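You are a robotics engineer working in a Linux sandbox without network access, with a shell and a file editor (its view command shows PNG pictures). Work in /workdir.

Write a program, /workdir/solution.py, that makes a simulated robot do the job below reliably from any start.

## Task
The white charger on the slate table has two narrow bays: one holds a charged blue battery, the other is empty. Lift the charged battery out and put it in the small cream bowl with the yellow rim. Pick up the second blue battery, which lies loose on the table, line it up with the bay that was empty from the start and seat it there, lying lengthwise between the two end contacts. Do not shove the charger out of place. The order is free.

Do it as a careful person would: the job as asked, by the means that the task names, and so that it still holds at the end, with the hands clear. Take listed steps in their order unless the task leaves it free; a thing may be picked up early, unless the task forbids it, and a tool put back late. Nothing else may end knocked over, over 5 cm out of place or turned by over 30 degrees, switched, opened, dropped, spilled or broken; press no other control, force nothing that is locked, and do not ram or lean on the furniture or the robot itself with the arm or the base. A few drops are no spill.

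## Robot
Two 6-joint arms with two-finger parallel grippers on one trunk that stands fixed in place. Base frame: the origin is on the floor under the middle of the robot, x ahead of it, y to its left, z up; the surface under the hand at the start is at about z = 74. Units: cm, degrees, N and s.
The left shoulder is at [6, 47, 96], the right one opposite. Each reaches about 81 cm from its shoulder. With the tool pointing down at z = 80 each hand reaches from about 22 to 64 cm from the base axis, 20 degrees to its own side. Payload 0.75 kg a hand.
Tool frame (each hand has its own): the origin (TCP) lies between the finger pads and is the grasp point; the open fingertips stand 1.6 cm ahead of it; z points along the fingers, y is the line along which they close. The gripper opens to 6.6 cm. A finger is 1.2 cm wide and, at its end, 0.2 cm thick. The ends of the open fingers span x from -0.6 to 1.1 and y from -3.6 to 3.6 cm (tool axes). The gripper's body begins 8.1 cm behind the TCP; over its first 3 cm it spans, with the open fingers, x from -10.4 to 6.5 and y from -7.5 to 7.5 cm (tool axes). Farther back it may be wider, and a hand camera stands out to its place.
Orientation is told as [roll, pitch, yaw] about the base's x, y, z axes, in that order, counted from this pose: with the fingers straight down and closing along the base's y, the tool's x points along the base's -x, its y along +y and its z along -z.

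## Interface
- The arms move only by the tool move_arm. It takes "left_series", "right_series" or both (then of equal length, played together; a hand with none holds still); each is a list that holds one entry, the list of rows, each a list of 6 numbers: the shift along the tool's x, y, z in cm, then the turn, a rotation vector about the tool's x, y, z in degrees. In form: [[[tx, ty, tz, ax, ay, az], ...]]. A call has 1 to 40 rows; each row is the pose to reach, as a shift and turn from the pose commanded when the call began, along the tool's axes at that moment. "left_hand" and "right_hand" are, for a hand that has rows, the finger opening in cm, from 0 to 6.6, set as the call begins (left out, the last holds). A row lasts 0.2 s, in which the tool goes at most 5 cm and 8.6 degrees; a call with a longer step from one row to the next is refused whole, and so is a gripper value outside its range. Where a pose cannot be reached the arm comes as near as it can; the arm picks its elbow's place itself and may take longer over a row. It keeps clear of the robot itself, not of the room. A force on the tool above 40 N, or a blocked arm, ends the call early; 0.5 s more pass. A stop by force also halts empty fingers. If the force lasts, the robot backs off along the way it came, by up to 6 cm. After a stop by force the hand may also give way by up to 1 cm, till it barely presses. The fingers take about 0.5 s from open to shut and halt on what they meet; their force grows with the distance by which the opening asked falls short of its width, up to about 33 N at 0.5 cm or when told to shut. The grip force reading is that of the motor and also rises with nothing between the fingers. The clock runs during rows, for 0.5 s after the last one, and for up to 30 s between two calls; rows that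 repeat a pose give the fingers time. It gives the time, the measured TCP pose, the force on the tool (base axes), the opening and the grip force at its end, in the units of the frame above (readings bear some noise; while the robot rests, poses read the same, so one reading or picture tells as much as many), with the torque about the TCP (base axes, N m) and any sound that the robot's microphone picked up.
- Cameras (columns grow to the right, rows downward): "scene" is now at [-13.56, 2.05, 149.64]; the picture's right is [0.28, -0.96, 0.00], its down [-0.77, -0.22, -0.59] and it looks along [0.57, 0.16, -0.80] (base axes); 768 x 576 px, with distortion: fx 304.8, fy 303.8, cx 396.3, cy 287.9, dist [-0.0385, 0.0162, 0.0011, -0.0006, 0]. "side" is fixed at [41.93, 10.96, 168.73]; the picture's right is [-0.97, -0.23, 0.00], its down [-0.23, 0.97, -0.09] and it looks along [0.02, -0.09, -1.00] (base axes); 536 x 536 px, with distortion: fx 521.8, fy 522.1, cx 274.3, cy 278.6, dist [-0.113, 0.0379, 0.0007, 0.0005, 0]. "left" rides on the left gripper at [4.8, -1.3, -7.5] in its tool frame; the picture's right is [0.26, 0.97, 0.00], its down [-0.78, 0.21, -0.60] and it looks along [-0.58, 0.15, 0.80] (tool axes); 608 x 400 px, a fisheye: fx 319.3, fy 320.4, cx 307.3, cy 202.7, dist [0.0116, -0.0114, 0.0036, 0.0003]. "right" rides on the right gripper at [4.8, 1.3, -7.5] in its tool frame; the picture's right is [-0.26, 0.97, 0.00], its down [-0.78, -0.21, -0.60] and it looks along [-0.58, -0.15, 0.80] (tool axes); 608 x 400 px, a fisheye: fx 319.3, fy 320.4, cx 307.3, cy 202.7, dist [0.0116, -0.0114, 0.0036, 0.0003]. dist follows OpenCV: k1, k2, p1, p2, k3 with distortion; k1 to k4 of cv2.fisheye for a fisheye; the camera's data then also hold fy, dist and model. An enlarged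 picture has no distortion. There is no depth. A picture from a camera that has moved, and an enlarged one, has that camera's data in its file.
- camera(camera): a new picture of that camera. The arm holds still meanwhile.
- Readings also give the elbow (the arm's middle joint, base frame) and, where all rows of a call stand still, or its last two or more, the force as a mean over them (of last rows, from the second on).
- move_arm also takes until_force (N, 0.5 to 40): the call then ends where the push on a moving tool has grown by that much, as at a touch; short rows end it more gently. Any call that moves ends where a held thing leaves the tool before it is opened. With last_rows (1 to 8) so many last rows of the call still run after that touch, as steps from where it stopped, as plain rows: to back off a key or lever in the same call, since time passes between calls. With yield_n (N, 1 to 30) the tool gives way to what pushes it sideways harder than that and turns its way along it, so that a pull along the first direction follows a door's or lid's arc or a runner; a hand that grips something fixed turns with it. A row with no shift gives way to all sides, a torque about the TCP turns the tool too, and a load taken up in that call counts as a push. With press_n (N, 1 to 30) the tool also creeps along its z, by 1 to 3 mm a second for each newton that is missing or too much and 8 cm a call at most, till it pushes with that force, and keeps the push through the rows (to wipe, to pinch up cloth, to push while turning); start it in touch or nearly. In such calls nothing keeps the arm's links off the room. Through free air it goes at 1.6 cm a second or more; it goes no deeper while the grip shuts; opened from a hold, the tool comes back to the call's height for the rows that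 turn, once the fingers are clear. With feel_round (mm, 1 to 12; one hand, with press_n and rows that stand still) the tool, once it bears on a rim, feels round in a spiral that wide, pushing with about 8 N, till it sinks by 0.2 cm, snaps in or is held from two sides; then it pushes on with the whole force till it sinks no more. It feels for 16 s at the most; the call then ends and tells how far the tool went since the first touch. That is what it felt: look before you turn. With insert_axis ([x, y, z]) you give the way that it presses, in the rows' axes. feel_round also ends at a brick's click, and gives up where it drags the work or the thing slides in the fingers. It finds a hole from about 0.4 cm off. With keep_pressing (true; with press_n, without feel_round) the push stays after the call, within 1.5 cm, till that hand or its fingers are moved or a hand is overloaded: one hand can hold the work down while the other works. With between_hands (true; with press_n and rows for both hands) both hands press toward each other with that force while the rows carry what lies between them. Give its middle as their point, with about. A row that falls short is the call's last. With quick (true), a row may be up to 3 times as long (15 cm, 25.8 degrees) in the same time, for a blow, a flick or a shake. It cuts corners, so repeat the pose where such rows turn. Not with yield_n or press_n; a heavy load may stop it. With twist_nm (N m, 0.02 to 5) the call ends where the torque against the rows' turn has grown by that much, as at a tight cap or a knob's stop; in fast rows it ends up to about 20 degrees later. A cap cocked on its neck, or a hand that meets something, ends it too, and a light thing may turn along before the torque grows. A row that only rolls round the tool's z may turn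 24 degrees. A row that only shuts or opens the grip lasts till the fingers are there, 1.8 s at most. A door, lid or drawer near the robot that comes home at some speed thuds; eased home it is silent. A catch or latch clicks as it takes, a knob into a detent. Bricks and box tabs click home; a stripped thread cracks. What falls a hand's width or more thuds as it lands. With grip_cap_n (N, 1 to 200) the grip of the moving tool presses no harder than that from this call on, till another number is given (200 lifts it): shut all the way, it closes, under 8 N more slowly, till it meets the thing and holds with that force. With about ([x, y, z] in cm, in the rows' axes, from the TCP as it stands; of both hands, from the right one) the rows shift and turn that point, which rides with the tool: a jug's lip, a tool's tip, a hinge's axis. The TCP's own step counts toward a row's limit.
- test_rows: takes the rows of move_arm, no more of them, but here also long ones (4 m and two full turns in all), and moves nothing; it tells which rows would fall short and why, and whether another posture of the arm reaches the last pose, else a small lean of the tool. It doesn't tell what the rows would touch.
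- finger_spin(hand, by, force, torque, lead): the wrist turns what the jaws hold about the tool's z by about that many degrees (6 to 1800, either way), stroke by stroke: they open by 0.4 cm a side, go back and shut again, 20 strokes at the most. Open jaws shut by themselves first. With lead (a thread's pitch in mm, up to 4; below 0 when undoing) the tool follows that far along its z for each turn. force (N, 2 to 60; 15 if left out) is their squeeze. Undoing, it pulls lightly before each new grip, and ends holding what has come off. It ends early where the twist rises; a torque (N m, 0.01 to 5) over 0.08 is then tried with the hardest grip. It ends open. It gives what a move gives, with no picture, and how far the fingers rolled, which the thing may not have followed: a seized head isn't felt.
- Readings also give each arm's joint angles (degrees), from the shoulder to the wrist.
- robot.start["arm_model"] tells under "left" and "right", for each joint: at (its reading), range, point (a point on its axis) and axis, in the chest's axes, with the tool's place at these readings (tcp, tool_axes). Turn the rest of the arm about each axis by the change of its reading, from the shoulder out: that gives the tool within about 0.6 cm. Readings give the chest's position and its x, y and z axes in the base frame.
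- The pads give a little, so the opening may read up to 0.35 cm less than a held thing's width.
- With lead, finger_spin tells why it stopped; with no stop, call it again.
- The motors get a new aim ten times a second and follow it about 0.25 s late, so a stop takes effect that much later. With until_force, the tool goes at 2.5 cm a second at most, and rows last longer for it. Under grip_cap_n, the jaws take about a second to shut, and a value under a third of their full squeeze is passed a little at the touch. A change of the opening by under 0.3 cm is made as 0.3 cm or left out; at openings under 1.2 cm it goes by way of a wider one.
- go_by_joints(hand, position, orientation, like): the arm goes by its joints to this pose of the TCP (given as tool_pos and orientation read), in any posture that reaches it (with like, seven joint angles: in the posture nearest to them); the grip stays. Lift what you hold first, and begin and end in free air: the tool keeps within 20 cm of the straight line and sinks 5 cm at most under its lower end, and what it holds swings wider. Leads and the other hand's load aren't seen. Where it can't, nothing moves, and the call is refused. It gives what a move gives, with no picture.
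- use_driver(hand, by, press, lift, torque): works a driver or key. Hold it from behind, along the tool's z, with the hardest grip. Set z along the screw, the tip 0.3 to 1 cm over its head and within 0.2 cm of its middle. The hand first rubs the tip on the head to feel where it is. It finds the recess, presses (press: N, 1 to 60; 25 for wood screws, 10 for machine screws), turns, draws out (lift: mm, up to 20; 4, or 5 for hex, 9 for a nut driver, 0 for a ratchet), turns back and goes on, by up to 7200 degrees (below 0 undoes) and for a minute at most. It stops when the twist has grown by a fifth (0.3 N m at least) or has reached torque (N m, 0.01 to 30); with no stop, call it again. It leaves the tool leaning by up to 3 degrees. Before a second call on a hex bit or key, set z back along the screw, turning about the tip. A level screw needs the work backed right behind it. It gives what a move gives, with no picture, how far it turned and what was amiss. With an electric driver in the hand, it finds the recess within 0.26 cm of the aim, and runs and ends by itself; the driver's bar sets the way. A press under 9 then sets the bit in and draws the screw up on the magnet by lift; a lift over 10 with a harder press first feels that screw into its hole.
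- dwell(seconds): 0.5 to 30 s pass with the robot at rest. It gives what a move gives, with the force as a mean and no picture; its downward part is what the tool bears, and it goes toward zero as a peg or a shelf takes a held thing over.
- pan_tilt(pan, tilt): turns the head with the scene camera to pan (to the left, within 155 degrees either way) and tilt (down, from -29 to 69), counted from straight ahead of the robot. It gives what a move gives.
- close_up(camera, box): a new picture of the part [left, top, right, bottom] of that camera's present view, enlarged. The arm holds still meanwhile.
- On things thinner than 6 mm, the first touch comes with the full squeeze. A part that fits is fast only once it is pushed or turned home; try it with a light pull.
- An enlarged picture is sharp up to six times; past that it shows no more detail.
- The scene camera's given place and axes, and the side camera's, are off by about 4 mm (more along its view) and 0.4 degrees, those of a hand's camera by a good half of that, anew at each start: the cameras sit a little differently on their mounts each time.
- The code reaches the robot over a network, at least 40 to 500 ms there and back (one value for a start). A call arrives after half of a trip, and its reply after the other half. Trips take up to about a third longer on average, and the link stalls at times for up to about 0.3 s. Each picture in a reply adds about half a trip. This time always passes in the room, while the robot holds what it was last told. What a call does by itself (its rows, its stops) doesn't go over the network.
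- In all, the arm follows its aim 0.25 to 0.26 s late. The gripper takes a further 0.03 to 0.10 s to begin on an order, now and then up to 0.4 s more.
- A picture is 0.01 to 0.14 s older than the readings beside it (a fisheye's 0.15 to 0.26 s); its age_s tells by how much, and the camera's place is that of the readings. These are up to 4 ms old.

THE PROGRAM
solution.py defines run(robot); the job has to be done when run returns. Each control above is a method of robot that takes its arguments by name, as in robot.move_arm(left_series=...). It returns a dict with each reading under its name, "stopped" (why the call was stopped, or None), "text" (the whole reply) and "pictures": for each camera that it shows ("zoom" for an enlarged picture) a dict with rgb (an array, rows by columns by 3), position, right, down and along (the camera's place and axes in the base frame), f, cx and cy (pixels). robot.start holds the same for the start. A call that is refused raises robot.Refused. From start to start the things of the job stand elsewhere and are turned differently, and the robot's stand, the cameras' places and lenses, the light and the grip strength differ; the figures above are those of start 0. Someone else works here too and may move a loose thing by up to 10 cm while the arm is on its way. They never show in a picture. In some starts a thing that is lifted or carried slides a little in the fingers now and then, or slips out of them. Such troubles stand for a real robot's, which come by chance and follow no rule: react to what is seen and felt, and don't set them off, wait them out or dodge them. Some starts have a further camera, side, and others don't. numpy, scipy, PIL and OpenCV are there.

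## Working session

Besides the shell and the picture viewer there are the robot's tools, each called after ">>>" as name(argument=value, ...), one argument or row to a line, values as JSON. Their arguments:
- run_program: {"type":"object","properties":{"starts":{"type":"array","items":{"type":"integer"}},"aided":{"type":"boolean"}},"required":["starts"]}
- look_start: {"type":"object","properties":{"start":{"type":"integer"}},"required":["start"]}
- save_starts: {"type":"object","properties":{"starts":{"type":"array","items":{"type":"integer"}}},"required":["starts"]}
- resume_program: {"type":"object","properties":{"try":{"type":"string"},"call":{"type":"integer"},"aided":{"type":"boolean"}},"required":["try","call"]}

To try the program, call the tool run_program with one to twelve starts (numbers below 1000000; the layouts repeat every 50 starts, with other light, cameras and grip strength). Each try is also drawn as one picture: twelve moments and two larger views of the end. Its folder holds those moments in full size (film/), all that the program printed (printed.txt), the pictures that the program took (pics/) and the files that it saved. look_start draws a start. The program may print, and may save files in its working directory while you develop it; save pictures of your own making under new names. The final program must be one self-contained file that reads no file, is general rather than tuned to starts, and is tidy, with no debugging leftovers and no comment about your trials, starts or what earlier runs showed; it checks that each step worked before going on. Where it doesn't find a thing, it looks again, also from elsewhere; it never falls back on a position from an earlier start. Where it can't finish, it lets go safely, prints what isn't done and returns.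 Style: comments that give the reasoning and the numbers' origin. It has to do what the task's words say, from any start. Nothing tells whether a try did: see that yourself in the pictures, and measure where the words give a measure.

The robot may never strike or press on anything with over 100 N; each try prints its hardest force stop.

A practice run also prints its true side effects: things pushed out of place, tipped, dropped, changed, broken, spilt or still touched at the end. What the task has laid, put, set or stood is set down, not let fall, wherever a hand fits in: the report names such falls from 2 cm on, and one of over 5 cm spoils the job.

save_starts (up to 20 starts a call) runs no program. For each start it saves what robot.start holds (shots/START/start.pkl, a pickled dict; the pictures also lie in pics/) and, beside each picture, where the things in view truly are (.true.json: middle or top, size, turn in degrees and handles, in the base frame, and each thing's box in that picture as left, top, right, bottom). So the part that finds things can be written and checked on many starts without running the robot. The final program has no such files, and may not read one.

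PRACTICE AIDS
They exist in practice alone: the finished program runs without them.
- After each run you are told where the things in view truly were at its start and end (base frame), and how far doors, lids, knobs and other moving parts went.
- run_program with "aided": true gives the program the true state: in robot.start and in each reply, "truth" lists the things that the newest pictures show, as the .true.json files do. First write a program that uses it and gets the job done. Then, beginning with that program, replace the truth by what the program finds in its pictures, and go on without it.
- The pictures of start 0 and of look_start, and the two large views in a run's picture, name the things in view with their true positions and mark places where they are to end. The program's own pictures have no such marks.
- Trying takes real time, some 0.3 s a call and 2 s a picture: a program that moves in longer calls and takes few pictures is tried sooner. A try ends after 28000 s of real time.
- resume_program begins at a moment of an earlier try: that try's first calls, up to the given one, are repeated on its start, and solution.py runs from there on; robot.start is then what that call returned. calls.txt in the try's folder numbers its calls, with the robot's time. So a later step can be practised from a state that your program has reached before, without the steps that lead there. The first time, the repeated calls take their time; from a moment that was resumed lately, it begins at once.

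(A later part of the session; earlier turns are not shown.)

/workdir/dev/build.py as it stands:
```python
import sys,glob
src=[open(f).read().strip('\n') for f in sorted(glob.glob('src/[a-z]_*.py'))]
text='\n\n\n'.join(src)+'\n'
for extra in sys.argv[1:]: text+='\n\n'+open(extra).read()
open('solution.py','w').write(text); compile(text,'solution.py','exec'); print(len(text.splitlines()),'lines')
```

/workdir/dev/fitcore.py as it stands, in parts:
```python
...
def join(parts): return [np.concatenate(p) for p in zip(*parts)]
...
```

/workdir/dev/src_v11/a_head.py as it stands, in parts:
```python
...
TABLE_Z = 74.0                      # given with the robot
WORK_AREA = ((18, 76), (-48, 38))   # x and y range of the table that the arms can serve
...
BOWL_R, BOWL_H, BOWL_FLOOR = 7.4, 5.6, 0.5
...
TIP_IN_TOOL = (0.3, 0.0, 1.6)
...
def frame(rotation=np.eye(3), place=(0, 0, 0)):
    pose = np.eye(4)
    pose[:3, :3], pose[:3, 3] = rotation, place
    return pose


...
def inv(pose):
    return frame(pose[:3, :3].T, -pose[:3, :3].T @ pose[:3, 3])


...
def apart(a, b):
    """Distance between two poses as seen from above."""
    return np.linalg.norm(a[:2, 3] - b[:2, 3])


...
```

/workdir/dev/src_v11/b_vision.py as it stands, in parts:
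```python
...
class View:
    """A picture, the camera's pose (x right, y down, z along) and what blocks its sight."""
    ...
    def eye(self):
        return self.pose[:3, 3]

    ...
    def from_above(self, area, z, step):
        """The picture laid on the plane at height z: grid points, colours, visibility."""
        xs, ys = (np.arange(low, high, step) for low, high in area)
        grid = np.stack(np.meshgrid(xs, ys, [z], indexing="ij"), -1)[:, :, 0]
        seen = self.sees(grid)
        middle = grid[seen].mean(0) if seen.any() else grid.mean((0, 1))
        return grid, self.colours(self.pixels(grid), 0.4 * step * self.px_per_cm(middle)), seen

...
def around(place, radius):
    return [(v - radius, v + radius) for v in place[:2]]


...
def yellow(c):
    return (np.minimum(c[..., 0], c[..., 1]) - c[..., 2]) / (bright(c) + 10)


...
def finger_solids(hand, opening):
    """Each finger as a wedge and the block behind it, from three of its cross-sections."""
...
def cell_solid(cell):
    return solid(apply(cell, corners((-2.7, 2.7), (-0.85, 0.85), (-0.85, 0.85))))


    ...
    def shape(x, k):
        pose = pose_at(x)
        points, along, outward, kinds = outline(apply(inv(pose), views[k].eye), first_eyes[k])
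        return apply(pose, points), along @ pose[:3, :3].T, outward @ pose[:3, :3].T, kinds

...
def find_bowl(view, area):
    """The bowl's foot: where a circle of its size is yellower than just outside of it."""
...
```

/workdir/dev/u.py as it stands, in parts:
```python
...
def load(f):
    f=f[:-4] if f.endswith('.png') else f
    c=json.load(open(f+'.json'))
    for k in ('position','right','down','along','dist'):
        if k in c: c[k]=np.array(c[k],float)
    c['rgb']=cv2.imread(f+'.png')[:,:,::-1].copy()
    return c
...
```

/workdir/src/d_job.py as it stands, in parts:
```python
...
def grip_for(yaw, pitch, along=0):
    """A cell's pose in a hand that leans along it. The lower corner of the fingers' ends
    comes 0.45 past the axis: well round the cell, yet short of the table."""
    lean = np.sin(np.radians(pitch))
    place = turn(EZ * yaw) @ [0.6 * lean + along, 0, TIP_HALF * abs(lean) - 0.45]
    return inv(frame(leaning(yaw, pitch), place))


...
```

View /tmp/end.png

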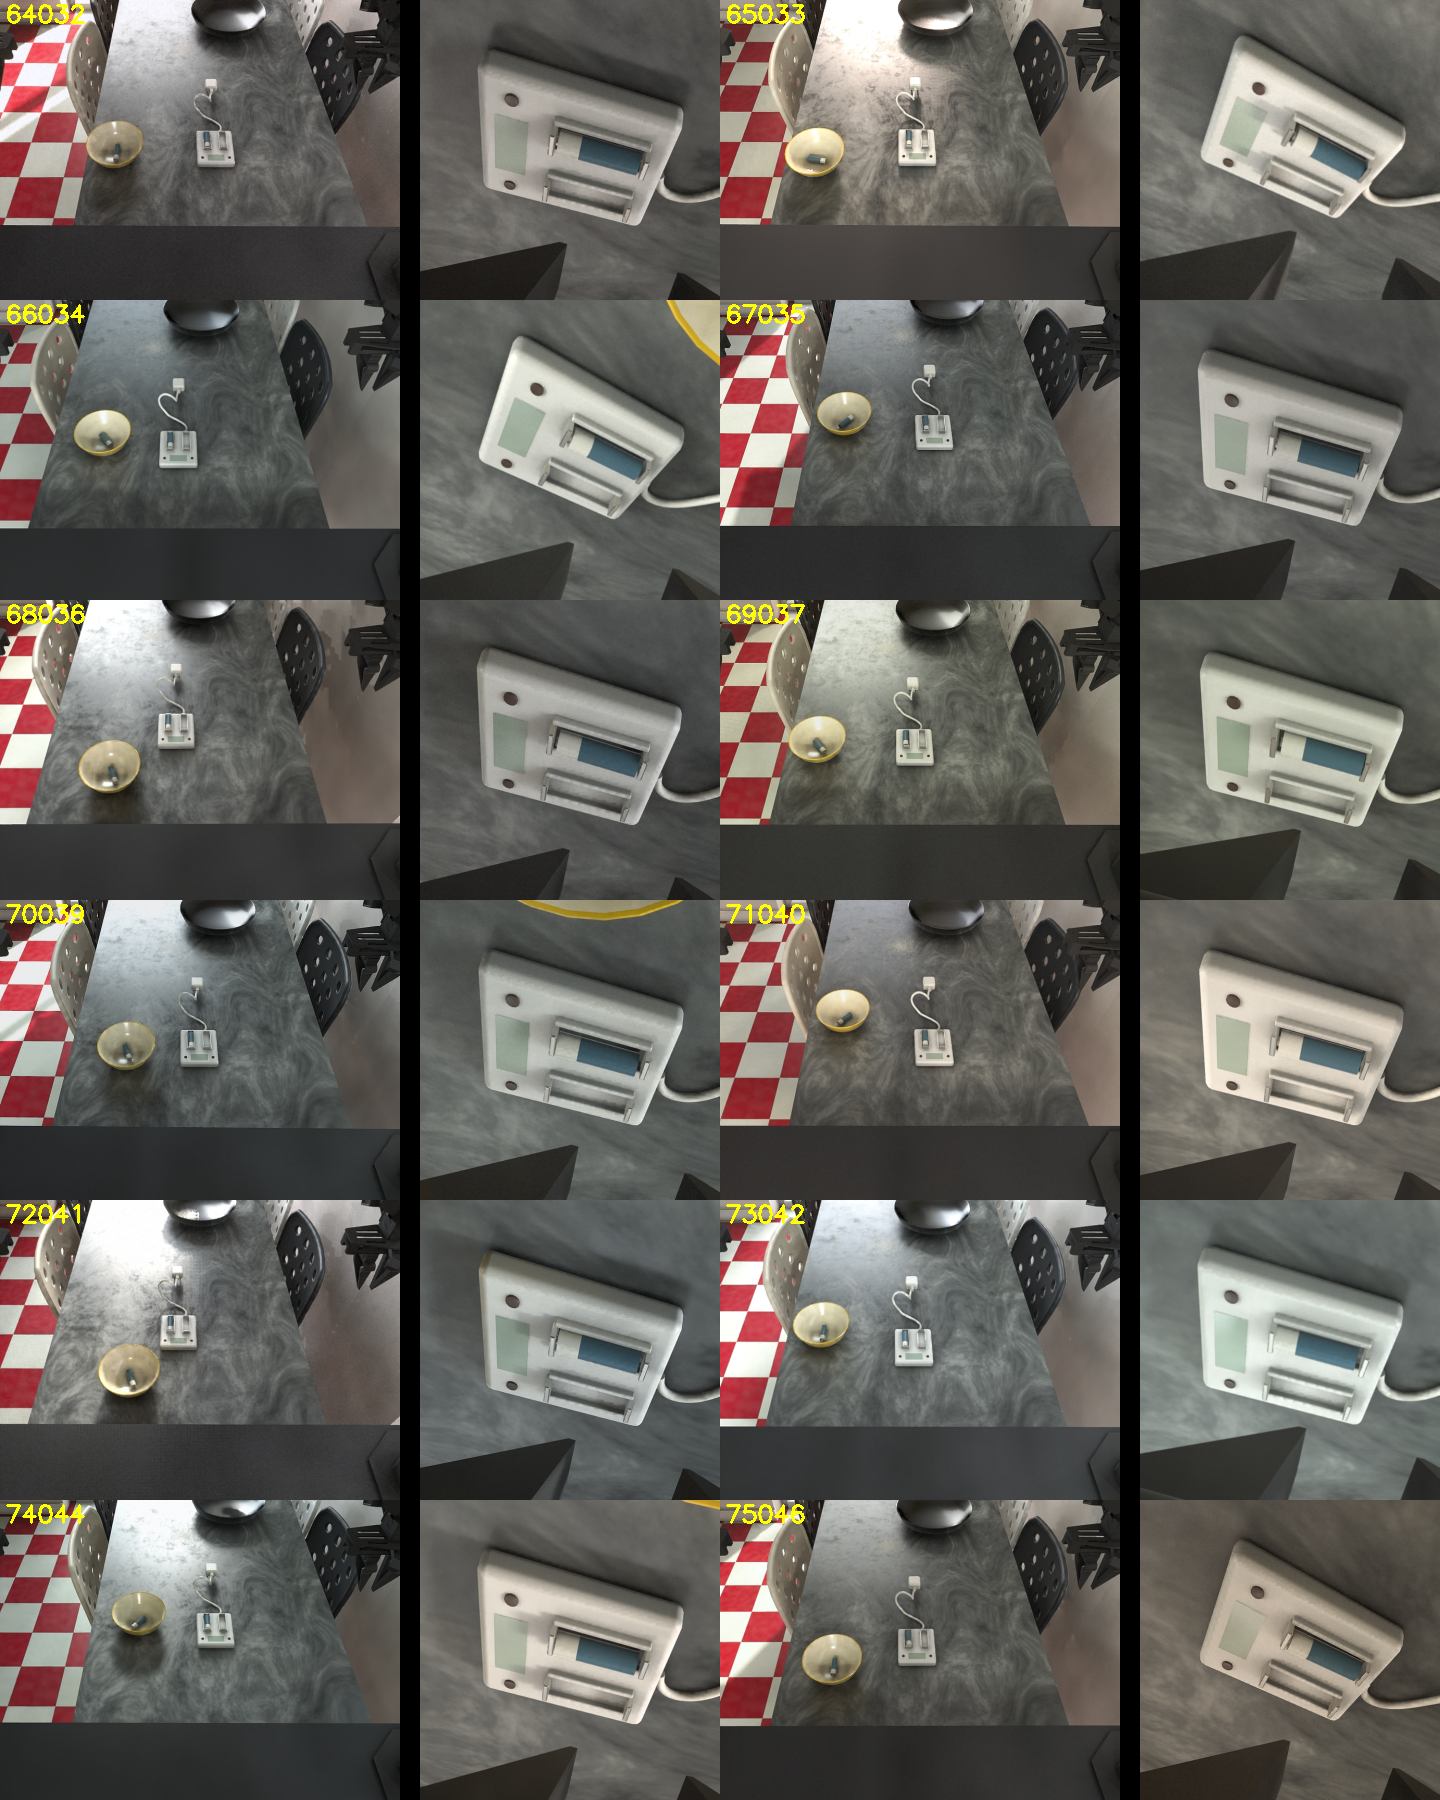

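View /tmp/seq.png

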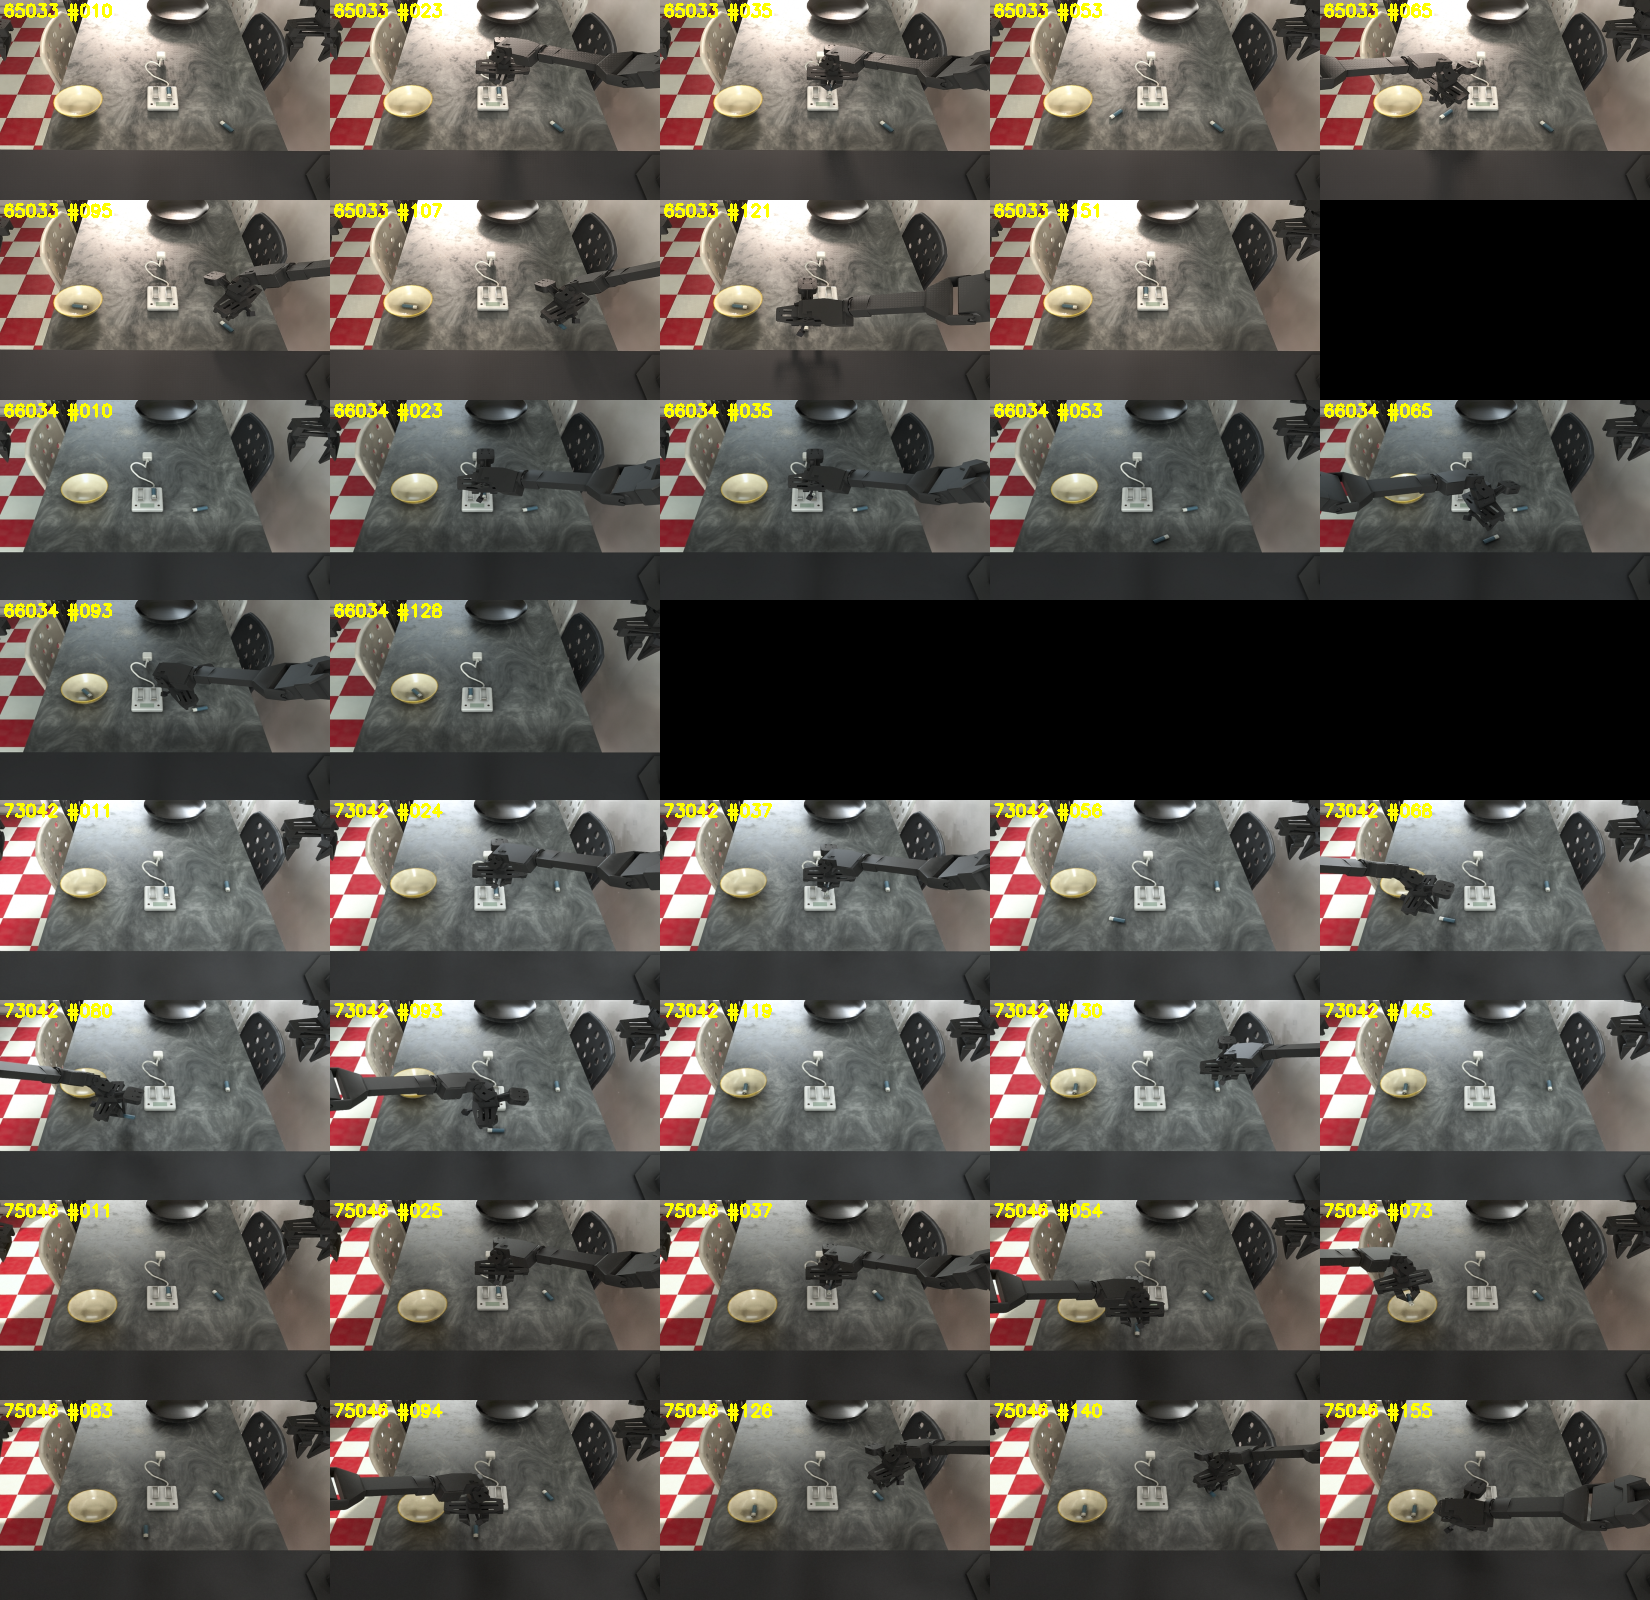

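```bash
cd /workdir && cat > /tmp/hs.py <<'E'
import glob,cv2,json,numpy as np,sys
ims=[]
for spec in sys.argv[1:]:
    run,a,b=spec.split(':')
    for f in sorted(glob.glob(f'runs/{run}/pics/*.png')):
        n=int(f.split('/')[-1][:3])
        if int(a)<=n<=int(b) and ('left' in f or 'right' in f):
            j=json.load(open(f[:-4]+'.json'))
            im=cv2.resize(cv2.imread(f),(395,260),interpolation=cv2.INTER_AREA); cv2.putText(im,f"{run.split('start')[1]} #{n} {np.round(j['position'],1)}",(3,16),0,.5,(0,255,255),2); ims.append(im)
while len(ims)%4: ims.append(ims[0]*0)
cv2.imwrite('/tmp/a.png',np.vstack([np.hstack(ims[i:i+4]) for i in range(0,len(ims),4)]))
E
python3 /tmp/hs.py 040_start65033:36:50 040_start66034:36:50 040_start73042:38:100 040_start75046:66:74 040_start73042:128:144
```

```text
(no output)
```

View /tmp/a.png

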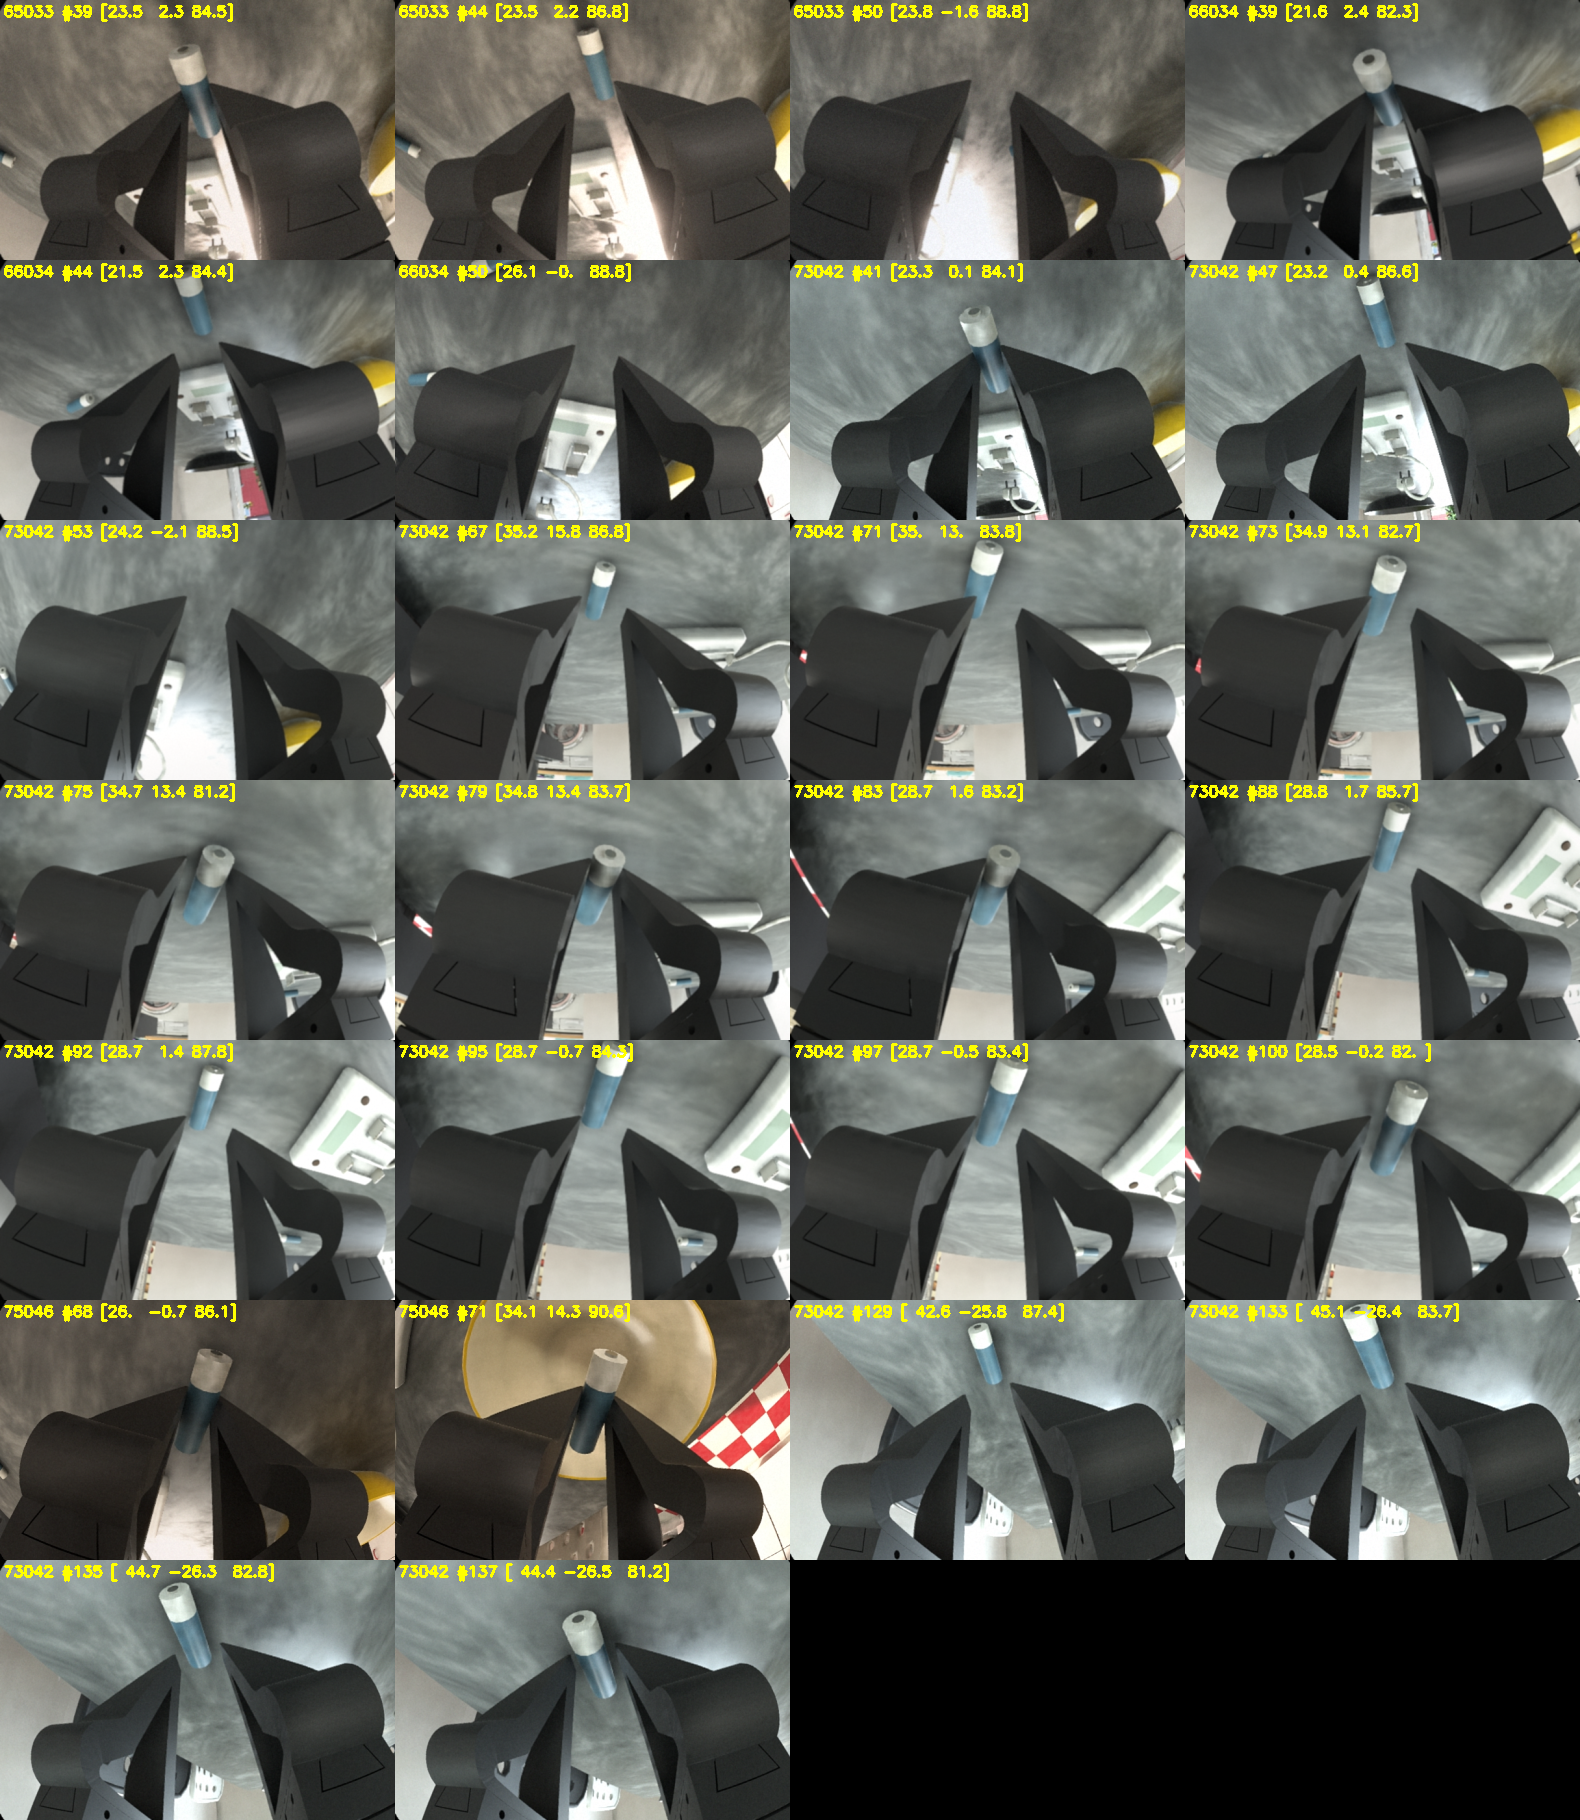

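```bash
cd /workdir && cat dev/t_bowl.py | head -60; cat dev/u.py | head -40; cat runs/040_start75046/pics/071_left.json
```

```text
src=open('dev/t_plan.py').read().split("if __name__")[0]; exec(src)
job=setup(36); job.bowl=level([35,16,74],0); job.charger=level([50.3,-.5,76],0); job.bystander=job.cells['loose']
arm=job.arms[0]
for pitch in (5,10,15,18.7,25,30,35):
  row=[]
  for along in (-1,-.5,0,.5,1):
    for depth in (0,0.2):
      g=grip_for(0,pitch,along); g=shifted(g,-EZ*depth)
      c,goal=job.cheapest(arm,g,job.final_goals('charged')); row.append(f'{c:5.1f}')
  print(pitch,' '.join(row))
held=rolled(frame(np.outer(unit(np.array([-.95,.01,.32])),EX),[-.43,.05,-.39]),0,up=-EZ)
for cost,cell in job.final_goals('charged')[1::3]:
    hand=cell@inv(held); print(heading(cell[:3,0]).round(), hand[:3,3], 'body',job.clearance(apply(hand,BODY)).round(2),'tight',job.tightness(hand,span(held)+PLAY),'strain',arm.strain(hand), [job.clearance(finger_backs(hand,2.23),s).round(2) for s in (1.5,.3,-.6)])
import json,cv2,numpy as np
def load(f):
    f=f[:-4] if f.endswith('.png') else f
    c=json.load(open(f+'.json'))
    for k in ('position','right','down','along','dist'):
        if k in c: c[k]=np.array(c[k],float)
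    c['rgb']=cv2.imread(f+'.png')[:,:,::-1].copy()
    return c
def project(c,P):
    d=np.asarray(P,float)-c['position']; x,y,z=d@c['right'],d@c['down'],d@c['along']
    fy=c.get('fy',c['f'])
    if c.get('model')=='fisheye':
        r=np.hypot(x,y)+1e-12; t=np.arctan2(r,z); k=c['dist']; td=t*(1+k[0]*t**2+k[1]*t**4+k[2]*t**6+k[3]*t**8)
        return np.stack([c['cx']+c['f']*td*x/r,c['cy']+fy*td*y/r],-1)
    x=x/z;y=y/z
    if 'dist' in c:
        k=c['dist']; r2=x*x+y*y; g=1+k[0]*r2+k[1]*r2**2+k[4]*r2**3
        x,y=x*g+2*k[2]*x*y+k[3]*(r2+2*x*x),y*g+k[2]*(r2+2*y*y)+2*k[3]*x*y
    return np.stack([c['cx']+c['f']*x,c['cy']+fy*y],-1)
def top(c,x0,y0,z,half,ppc):
    n=int(2*half*ppc); a=(np.arange(n)+.5)/ppc-half
    X,Y=np.meshgrid(x0-a,y0-a,indexing='ij')
    uv=project(c,np.stack([X,Y,np.full_like(X,z)],-1)).astype(np.float32)
    return cv2.remap(c['rgb'],uv[...,0],uv[...,1],cv2.INTER_CUBIC)
{"position": [34.08, 14.28, 90.64], "right": [-0.6792, 0.7328, -0.0407], "down": [0.602, 0.5879, 0.5403], "along": [0.4199, 0.3425, -0.8405], "f": 319.3, "cx": 307.3, "cy": 202.7, "fy": 320.4, "dist": [0.0116, -0.0114, 0.0036, 0.0003], "model": "fisheye", "age_s": 0.219}
```

```bash
cd /workdir && cat > dev/t_bowl2.py <<'E'
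import sys,glob,json,re,pickle,importlib.util
sys.path.insert(0,'dev'); from u import load
exec('\n'.join(open(f).read() for f in sorted(glob.glob('src/[a-z]_*.py'))))
def mount(side):
    s=1 if side=='left' else -1
    R=Rotation.from_matrix(np.array([[.26*s,.97,0],[-.78,.21*s,-.6],[-.58,.15*s,.8]]).T).as_matrix()
    return inv(frame(place=TIP_IN_TOOL))@frame(R,[4.8,-1.3*s,-7.5])
def score_map(view,area):
    step=.25
    grid,colours,seen=view.from_above([(a-9,b+9) for a,b in area],TABLE_Z+BOWL_H,step)
    tint=cv2.dilate(yellow(colours),np.ones((3,3))); edge=int(9/step)
    def ring(image,radius,angle):
        i,j=edge+np.round(radius/step*np.array([np.cos(angle),np.sin(angle)])).astype(int)
        return image[i:i+len(image)-2*edge,j:j+image.shape[1]-2*edge]
    votes=voters=0
    for angle in np.linspace(0,2*np.pi,48,endpoint=False):
        both=ring(seen,BOWL_R-.3,angle)&ring(seen,BOWL_R+1.2,angle)
        rise=ring(tint,BOWL_R-.3,angle)-ring(tint,BOWL_R+1.2,angle)
        votes=votes+both*np.clip(rise/.25,-1,1); voters=voters+both
    score=cv2.GaussianBlur(votes/np.maximum(voters,20),(0,0),1.5)
    i,j=np.unravel_index(np.argmax(score),score.shape)
    return score[i,j],voters[i,j],grid[i+edge,j+edge],tint,seen
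def views():
  for run in sorted(glob.glob('runs/03[01]_*')+glob.glob('runs/04*_*')):
    z=sorted(glob.glob(run+'/pics/*_zoom.png')); z=[f for f in z if json.load(open(f[:-4]+'.json'))['position'][2]>130][-1]
    bowl=find_bowl(View(load(z)),WORK_AREA)
    if bowl is None: continue
    got=0
    for f in sorted(glob.glob(run+'/pics/*_left.png')+glob.glob(run+'/pics/*_right.png')):
        j=json.load(open(f[:-4]+'.json')); side=f.split('_')[-1][:-4]
        R=Rotation.from_matrix(np.array([j['right'],j['down'],j['along']]).T).as_matrix()
        hand=frame(R,j['position'])@inv(mount(side))
        if apart(hand,bowl)<4.5 and hand[2,3]<84:
            got+=1
            v=View(load(f),None,finger_solids(hand,1.45)+[cell_solid(hand@grip_for(0,15))])
            yield run,f,v,bowl,hand,got
if __name__=='__main__':
  for run,f,v,bowl,hand,got in views():
    s,n,p,_,_=score_map(v,around(bowl[:3,3],12))
    print(run[5:],f[-12:],got,f'z {hand[2,3]:.1f} score {s:.2f} voters {n} off',np.round(p[:2]-bowl[:2,3],1))
E
python3 dev/t_bowl2.py > /tmp/b.txt; awk '$3<=2' /tmp/b.txt | sort -k7 -n | head -30; wc -l /tmp/b.txt; grep 75046 /tmp/b.txt
```

```text
040_start75046 113_left.png 2 z 82.1 score 0.38 voters 19 off [-0.2 -0.5]
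040_start75046 071_left.png 1 z 81.2 score 0.40 voters 18 off [-0.2 -0.2]
030_start42004 076_left.png 2 z 79.2 score 0.41 voters 19 off [ 0.2 -2.2]
030_start51017 087_left.png 2 z 79.2 score 0.42 voters 19 off [ 0.  -1.5]
031_start58025 069_left.png 2 z 79.1 score 0.48 voters 17 off [1.  0.5]
030_start45008 070_left.png 2 z 79.1 score 0.51 voters 18 off [-0.2 -1. ]
030_start50015 072_left.png 2 z 79.0 score 0.52 voters 17 off [-0.8 -0.2]
030_start51017 085_left.png 1 z 82.1 score 0.54 voters 17 off [ 0.8 -0.8]
031_start57024 068_left.png 1 z 82.0 score 0.54 voters 20 off [-0.2 -0.5]
031_start57024 070_left.png 2 z 79.1 score 0.55 voters 16 off [-0.2 -0.5]
031_start52018 084_left.png 2 z 79.1 score 0.56 voters 17 off [ 0.5 -1. ]
031_start62029 070_left.png 2 z 78.9 score 0.56 voters 18 off [1.  0.5]
030_start50015 070_left.png 1 z 81.8 score 0.58 voters 18 off [-0.8 -0.2]
031_start62029 068_left.png 1 z 81.7 score 0.58 voters 19 off [1.2 0.5]
040_start74044 076_left.png 2 z 78.8 score 0.58 voters 18 off [-0.5  0.5]
030_start42004 073_left.png 1 z 82.2 score 0.59 voters 19 off [-0.2 -0.8]
030_start43005 068_left.png 2 z 78.5 score 0.59 voters 17 off [-0.5  1. ]
030_start45008 068_left.png 1 z 82.2 score 0.63 voters 19 off [-0.5 -1. ]
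030_start40000 097_left.png 2 z 79.2 score 0.64 voters 17 off [0.5 0. ]
031_start52018 082_left.png 1 z 82.2 score 0.65 voters 19 off [ 0.5 -1.2]
040_start74044 074_left.png 1 z 82.0 score 0.65 voters 16 off [-0.5  0.5]
030_start43005 066_left.png 1 z 81.7 score 0.67 voters 18 off [-0.2  0.8]
031_start59026 073_left.png 1 z 81.7 score 0.68 voters 18 off [-0.8 -0.8]
031_start60027 069_left.png 2 z 78.7 score 0.68 voters 18 off [-0.5  0. ]
040_start66034 082_left.png 2 z 79.2 score 0.68 voters 17 off [0.8 1.2]
031_start59026 075_left.png 2 z 78.9 score 0.69 voters 16 off [-0.8 -0.8]
031_start63030 070_left.png 2 z 78.8 score 0.69 voters 17 off [-0.2  0.5]
040_start73042 106_left.png 1 z 82.0 score 0.69 voters 19 off [ 0.  -0.8]
030_start47011 067_left.png 2 z 78.9 score 0.70 voters 17 off [0.2 0. ]
031_start56023 067_left.png 1 z 81.7 score 0.70 voters 18 off [ 0.  -0.8]
108 /tmp/b.txt
040_start75046 071_left.png 1 z 81.2 score 0.40 voters 18 off [-0.2 -0.2]
040_start75046 113_left.png 2 z 82.1 score 0.38 voters 19 off [-0.2 -0.5]
040_start75046 115_left.png 3 z 79.0 score 0.41 voters 17 off [0.5 1. ]
040_start75046 120_left.png 4 z 78.9 score 0.43 voters 16 off [0.5 1. ]
```

```bash
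cd /workdir && cat > /tmp/vb.py <<'E'
exec(open('dev/t_bowl2.py').read().split("if __name__")[0])
want=('75046/pics/071','75046/pics/115','42004/pics/076','51017/pics/087','58025/pics/069','45008/pics/070')
ims=[]
for run,f,v,bowl,hand,got in views():
    if any(w in f for w in want):
        s,n,p,tint,seen=score_map(v,around(bowl[:3,3],3))
        grid,col,_=v.from_above([(a-9,b+9) for a,b in around(bowl[:3,3],3)],TABLE_Z+BOWL_H,.25)
        t=cv2.applyColorMap(np.clip(128+tint*200,0,255).astype(np.uint8),cv2.COLORMAP_JET); t[~seen]//=4
        a=np.hstack([cv2.resize(x[::-1,::-1],(380,380),interpolation=cv2.INTER_NEAREST) for x in (np.clip(col[...,::-1],0,255).astype(np.uint8),t)])
        c=(380-(p[1]-grid[0,0,1]+.125)*380/24,380-(p[0]-grid[0,0,0]+.125)*380/24)
        for r in (BOWL_R-.3,BOWL_R+1.2): cv2.circle(a,(int(c[0])+380,int(c[1])),int(r*380/24),(255,255,255),1)
        cv2.putText(a,f[14:]+f' {s:.2f}',(3,16),0,.5,(0,255,255),2); ims.append(a)
cv2.imwrite('/tmp/a.png',np.vstack([np.hstack(ims[i:i+2]) for i in range(0,6,2)]))
E
python3 /tmp/vb.py
```

```text
(no output)
```

View /tmp/a.png

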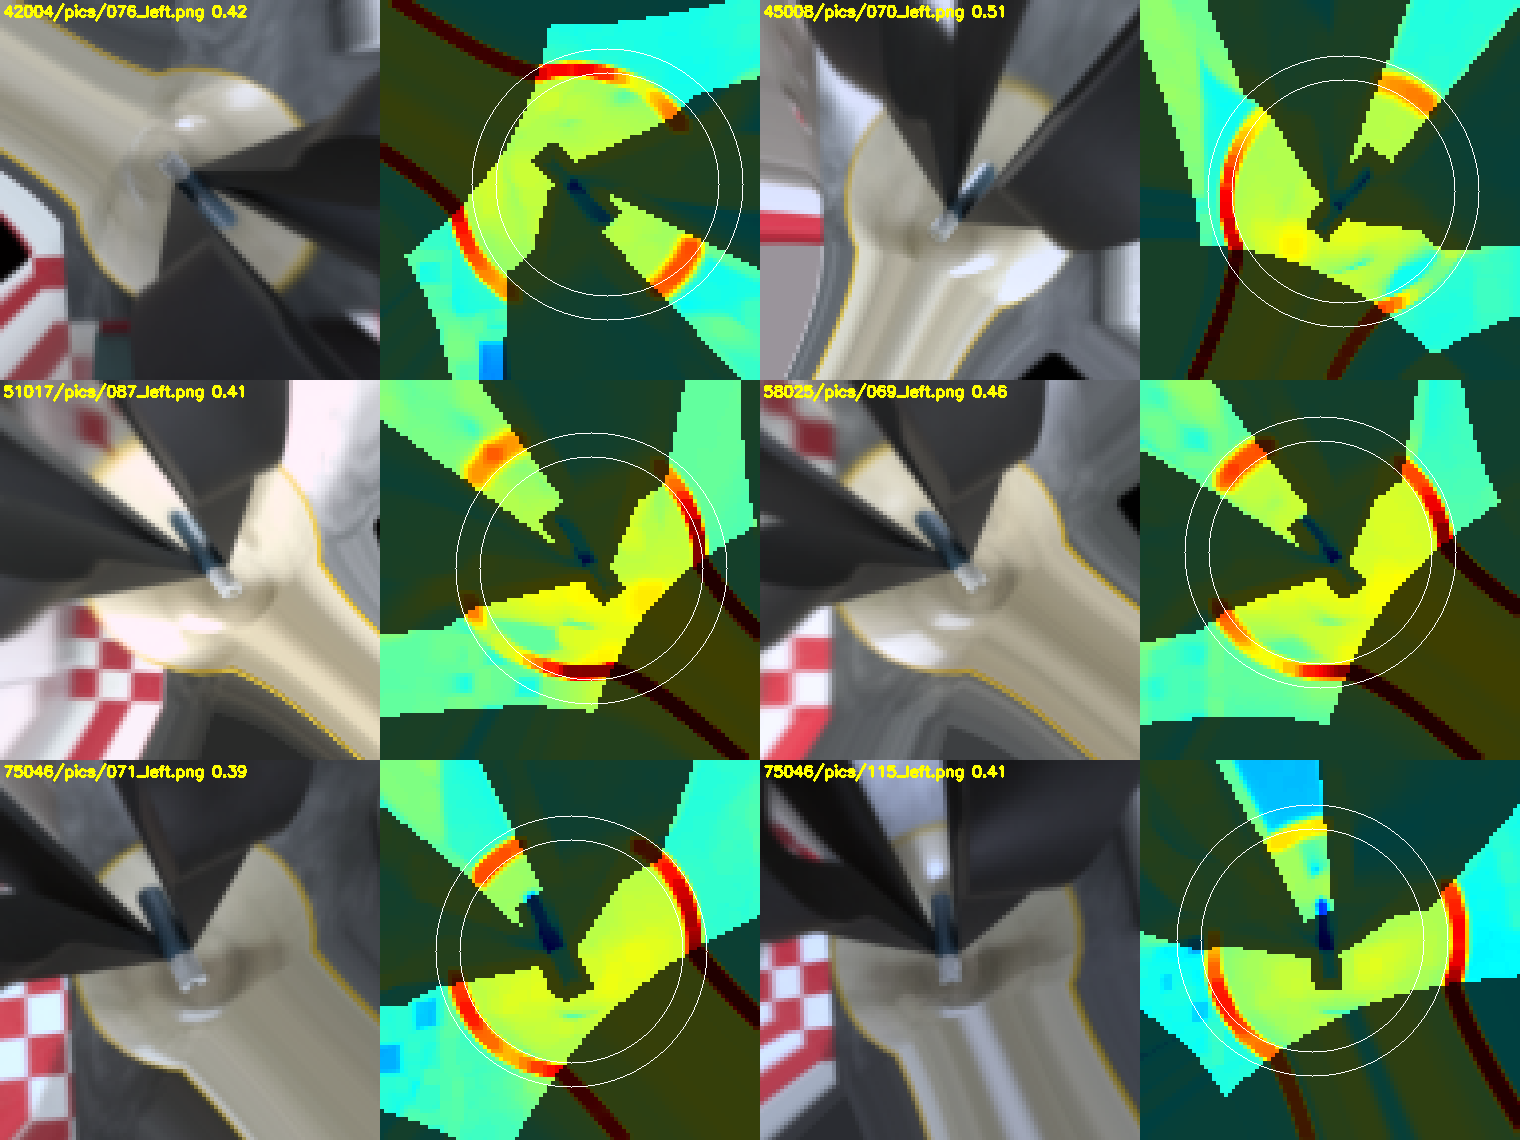

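```bash
cd /workdir && cat dev/rep.py | head -40; ls runs/*/dev.pkl | wc -l
```

```text
import sys,pickle,glob,re,time; sys.path.insert(0,'dev')
exec('\n'.join(open(f).read() for f in sorted(glob.glob('src/[a-z]_*.py'))))
import u
np.set_printoptions(precision=2,suppress=True,linewidth=200,floatmode='fixed',sign=' ')
def views(run):
    d=pickle.load(open(run+'/dev.pkl','rb')); files=[f for f in sorted(glob.glob(run+'/pics/*.png')) if '/000_' not in f]
    out={}
    uniq={}
    for n,pose,solids in d['views']: uniq[n]=(n,pose,solids)
    assert len(uniq)==len(files),(len(uniq),len(files))
    for (n,pose,solids),f in zip([uniq[k] for k in sorted(uniq)],files):
        v=View(u.load(f),pose); v.solids=solids; v.file=f; out[n]=v
    return out
def ps(p): return 'None' if p is None else f"{p[:3,3]} h{heading(p[:3,0]):.1f} t{np.degrees(np.arcsin(p[2,0])):.1f}"
def thumb(v,pose,outline,size=400,margin=0.7):
    e=apply(inv(pose),v.eye); pts=apply(pose,outline(e,e)[0]); px=v.pixels(pts); seen=v.sees(pts)
    lo=px.min(0); hi=px.max(0); c=(lo+hi)/2; h=max((hi-lo).max()*margin,20); k=size/2/h
    im=cv2.warpAffine(np.ascontiguousarray(v.lens['rgb'][:,:,::-1]),np.array([[k,0,size/2-k*c[0]],[0,k,size/2-k*c[1]]]),(size,size),flags=cv2.INTER_CUBIC)
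    for q,s in zip(px,seen): cv2.circle(im,tuple(int(x) for x in ((q-c)*k+size/2)*16),14,(0,255,0) if s else (0,0,255),-1,cv2.LINE_AA,4)
    return im
128
```

```bash
cd /workdir && cat > dev/t_bowl3.py <<'E'
exec(open('dev/rep.py').read())
from multiprocessing import Pool
def scores(view,area,radii):
    step=.25
    grid,colours,seen=view.from_above([(a-10,b+10) for a,b in area],TABLE_Z+BOWL_H,step)
    tint=cv2.dilate(yellow(colours),np.ones((3,3))); edge=int(10/step)
    def ring(image,radius,angle):
        i,j=edge+np.round(radius/step*np.array([np.cos(angle),np.sin(angle)])).astype(int)
        return image[i:i+len(image)-2*edge,j:j+image.shape[1]-2*edge]
    out=[]
    for r in radii:
        votes=voters=0
        for angle in np.linspace(0,2*np.pi,48,endpoint=False):
            both=ring(seen,r-.3,angle)&ring(seen,r+1.2,angle)
            rise=ring(tint,r-.3,angle)-ring(tint,r+1.2,angle)
            votes=votes+both*np.clip(rise/.25,-1,1); voters=voters+both
        score=cv2.GaussianBlur(votes/np.maximum(voters,20),(0,0),1.5)
        i,j=np.unravel_index(np.argmax(score),score.shape); out.append((score[i,j],grid[i+edge,j+edge][:2]))
    return out
RAD=BOWL_R+np.array([-1,-.5,0,.5,1])
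def one(run):
    res=[]
    try: V=views(run)
    except Exception as e: return res
    for m in re.finditer(r'bowl#(\d+) (None|\[(.*?)\])',open(run+'/dev.txt').read()):
        v=V.get(int(m.group(1)))
        if v is None or v.eye[2]>120: 
            if m.group(3): last=np.array(m.group(3).split(),float)
            continue
        res.append((run,v.file[-12:],v.eye[2],m.group(3) is not None,scores(v,around(last,12),RAD),last))
    return res
if __name__=='__main__':
    runs=[r[:-8] for r in sorted(glob.glob('runs/02[0-3]*/dev.pkl'))]
    with Pool(6) as p: R=sum(p.map(one,runs),[])
    pickle.dump(R,open('/tmp/bowl3.pkl','wb'))
    S=np.array([[s for s,_ in r[4]] for r in R]); print(len(R),'nominal',np.percentile(S[:,2],[0,2,10,50]),'best3',np.percentile(S[:,1:4].max(1),[0,2,10,50]),'best5',np.percentile(S.max(1),[0,2,10,50]),np.bincount(S.argmax(1)))
    for k in np.argsort(S[:,2])[:14]: r=R[k]; print(r[0][5:],r[1],round(r[2],1),r[3],S[k],r[4][2][1]-r[5][:2],r[4][S[k].argmax()][1]-r[5][:2])
E
nproc; timeout 570 python3 dev/t_bowl3.py
```

```text
2
55 nominal [ 0.33  0.62  0.69  0.78] best3 [ 0.33  0.65  0.70  0.79] best5 [ 0.33  0.65  0.70  0.79] [  0   0  50   5]
020_start52 101_left.png 90.2 False [ 0.28  0.24  0.33  0.31  0.25] [ 2.75 -9.00] [ 2.75 -9.00]
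021_start111 074_left.png 90.3 True [ 0.43  0.33  0.62  0.65  0.42] [ 0.25 -0.25] [ 0.50 -0.25]
023_start129 071_left.png 88.0 True [ 0.41  0.40  0.65  0.61  0.40] [ 0.25  0.25] [ 0.25  0.25]
023_start124 066_left.png 90.5 True [ 0.41  0.33  0.68  0.69  0.46] [ 0.25  0.00] [ 0.50 -0.25]
020_start53 10_right.png 89.8 True [ 0.45  0.32  0.69  0.75  0.60] [ 0.25  0.00] [ 0.00 -0.50]
023_start124 068_left.png 87.4 True [ 0.43  0.39  0.69  0.62  0.44] [ 0.25  0.00] [ 0.25  0.00]
021_start109 068_left.png 90.4 True [ 0.48  0.37  0.69  0.67  0.45] [ 0.50  0.00] [ 0.50  0.00]
023_start135 068_left.png 87.2 True [ 0.43  0.47  0.70  0.61  0.46] [-0.50  0.00] [-0.50  0.00]
023_start129 069_left.png 90.7 True [ 0.48  0.34  0.71  0.65  0.44] [ 0.00  0.00] [ 0.00  0.00]
023_start127 074_left.png 87.7 True [ 0.38  0.38  0.71  0.60  0.42] [ 0.50 -0.25] [ 0.50 -0.25]
023_start133 067_left.png 88.0 True [ 0.41  0.37  0.71  0.61  0.41] [ 0.50  0.00] [ 0.50  0.00]
020_start63 134_left.png 90.4 True [ 0.43  0.37  0.72  0.62  0.45] [ 0.50  0.00] [ 0.50  0.00]
021_start108 067_left.png 89.7 True [ 0.50  0.34  0.73  0.68  0.46] [ 0.25  0.25] [ 0.25  0.25]
023_start132 067_left.png 87.3 True [ 0.49  0.44  0.74  0.57  0.42] [ 0.00  0.00] [ 0.00  0.00]
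```

```bash
cd /workdir && python3 dev/build.py dev/trace.py
```

```text
1669 lines
```

>>> run_program(
  starts=[75046,72041],
  aided=true,
)

```text
start 75046: the program ran to its end; ended at 314 s after 129 calls; force stops 0; side effects: none; picture: runs/041_start75046/film.png
truly, at the start (base frame, cm): rechargeable cell middle [46.2, -7.1, 76.7], turned -90.0 degrees; small mixing bowl middle [38.0, 16.5, 76.8], turned -14.0 degrees; rechargeable cell middle [46.2, -23.7, 74.7], turned 116.0 degrees; left charger bay top [46.2, -2.8, 76.0], turned -90.0 degrees; cell charger middle [44.6, -5.0, 75.6], turned -90.0 degrees; cell charger cord middle [57.6, -3.4, 77.2]; cell charger plug middle [68.0, -5.0, 76.1], turned -90.0 degrees
truly, at the end (base frame, cm): rechargeable cell middle [38.0, 16.4, 75.2], turned -70.0 degrees; small mixing bowl middle [38.0, 16.5, 76.8], turned -14.0 degrees; rechargeable cell middle [46.2, -2.8, 76.7], turned -90.0 degrees; left charger bay top [46.2, -2.8, 76.0], turned -90.0 degrees; cell charger middle [44.7, -5.0, 75.6], turned -90.0 degrees
Looking again: the charger is not where it was.
Looking again: the charger is not where it was.
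Done: the loose cell seated in the empty bay.
Done: the charged cell in the bowl.

start 72041: the program ran to its end; ended at 259 s after 98 calls; force stops 0; side effects: none; picture: runs/041_start72041/film.png
truly, at the start (base frame, cm): rechargeable cell middle [51.3, -2.1, 76.7], turned -90.0 degrees; small mixing bowl middle [34.2, 11.7, 76.8], turned -173.0 degrees; rechargeable cell middle [51.5, -14.7, 74.7], turned -103.0 degrees; left charger bay top [51.2, 2.2, 76.0], turned -90.0 degrees; cell charger middle [49.7, 0.0, 75.6], turned -90.0 degrees; cell charger cord middle [62.6, 1.5, 77.2]; cell charger plug middle [73.0, 0.0, 76.1], turned -90.0 degrees
truly, at the end (base frame, cm): rechargeable cell middle [34.3, 11.8, 75.2], turned -69.0 degrees; small mixing bowl middle [34.2, 11.7, 76.8], turned -173.0 degrees; rechargeable cell middle [51.1, 1.8, 76.7], turned -89.0 degrees; left charger bay top [51.2, 1.7, 76.0], turned -90.0 degrees
Done: the loose cell seated in the empty bay.
Done: the charged cell in the bowl.
```

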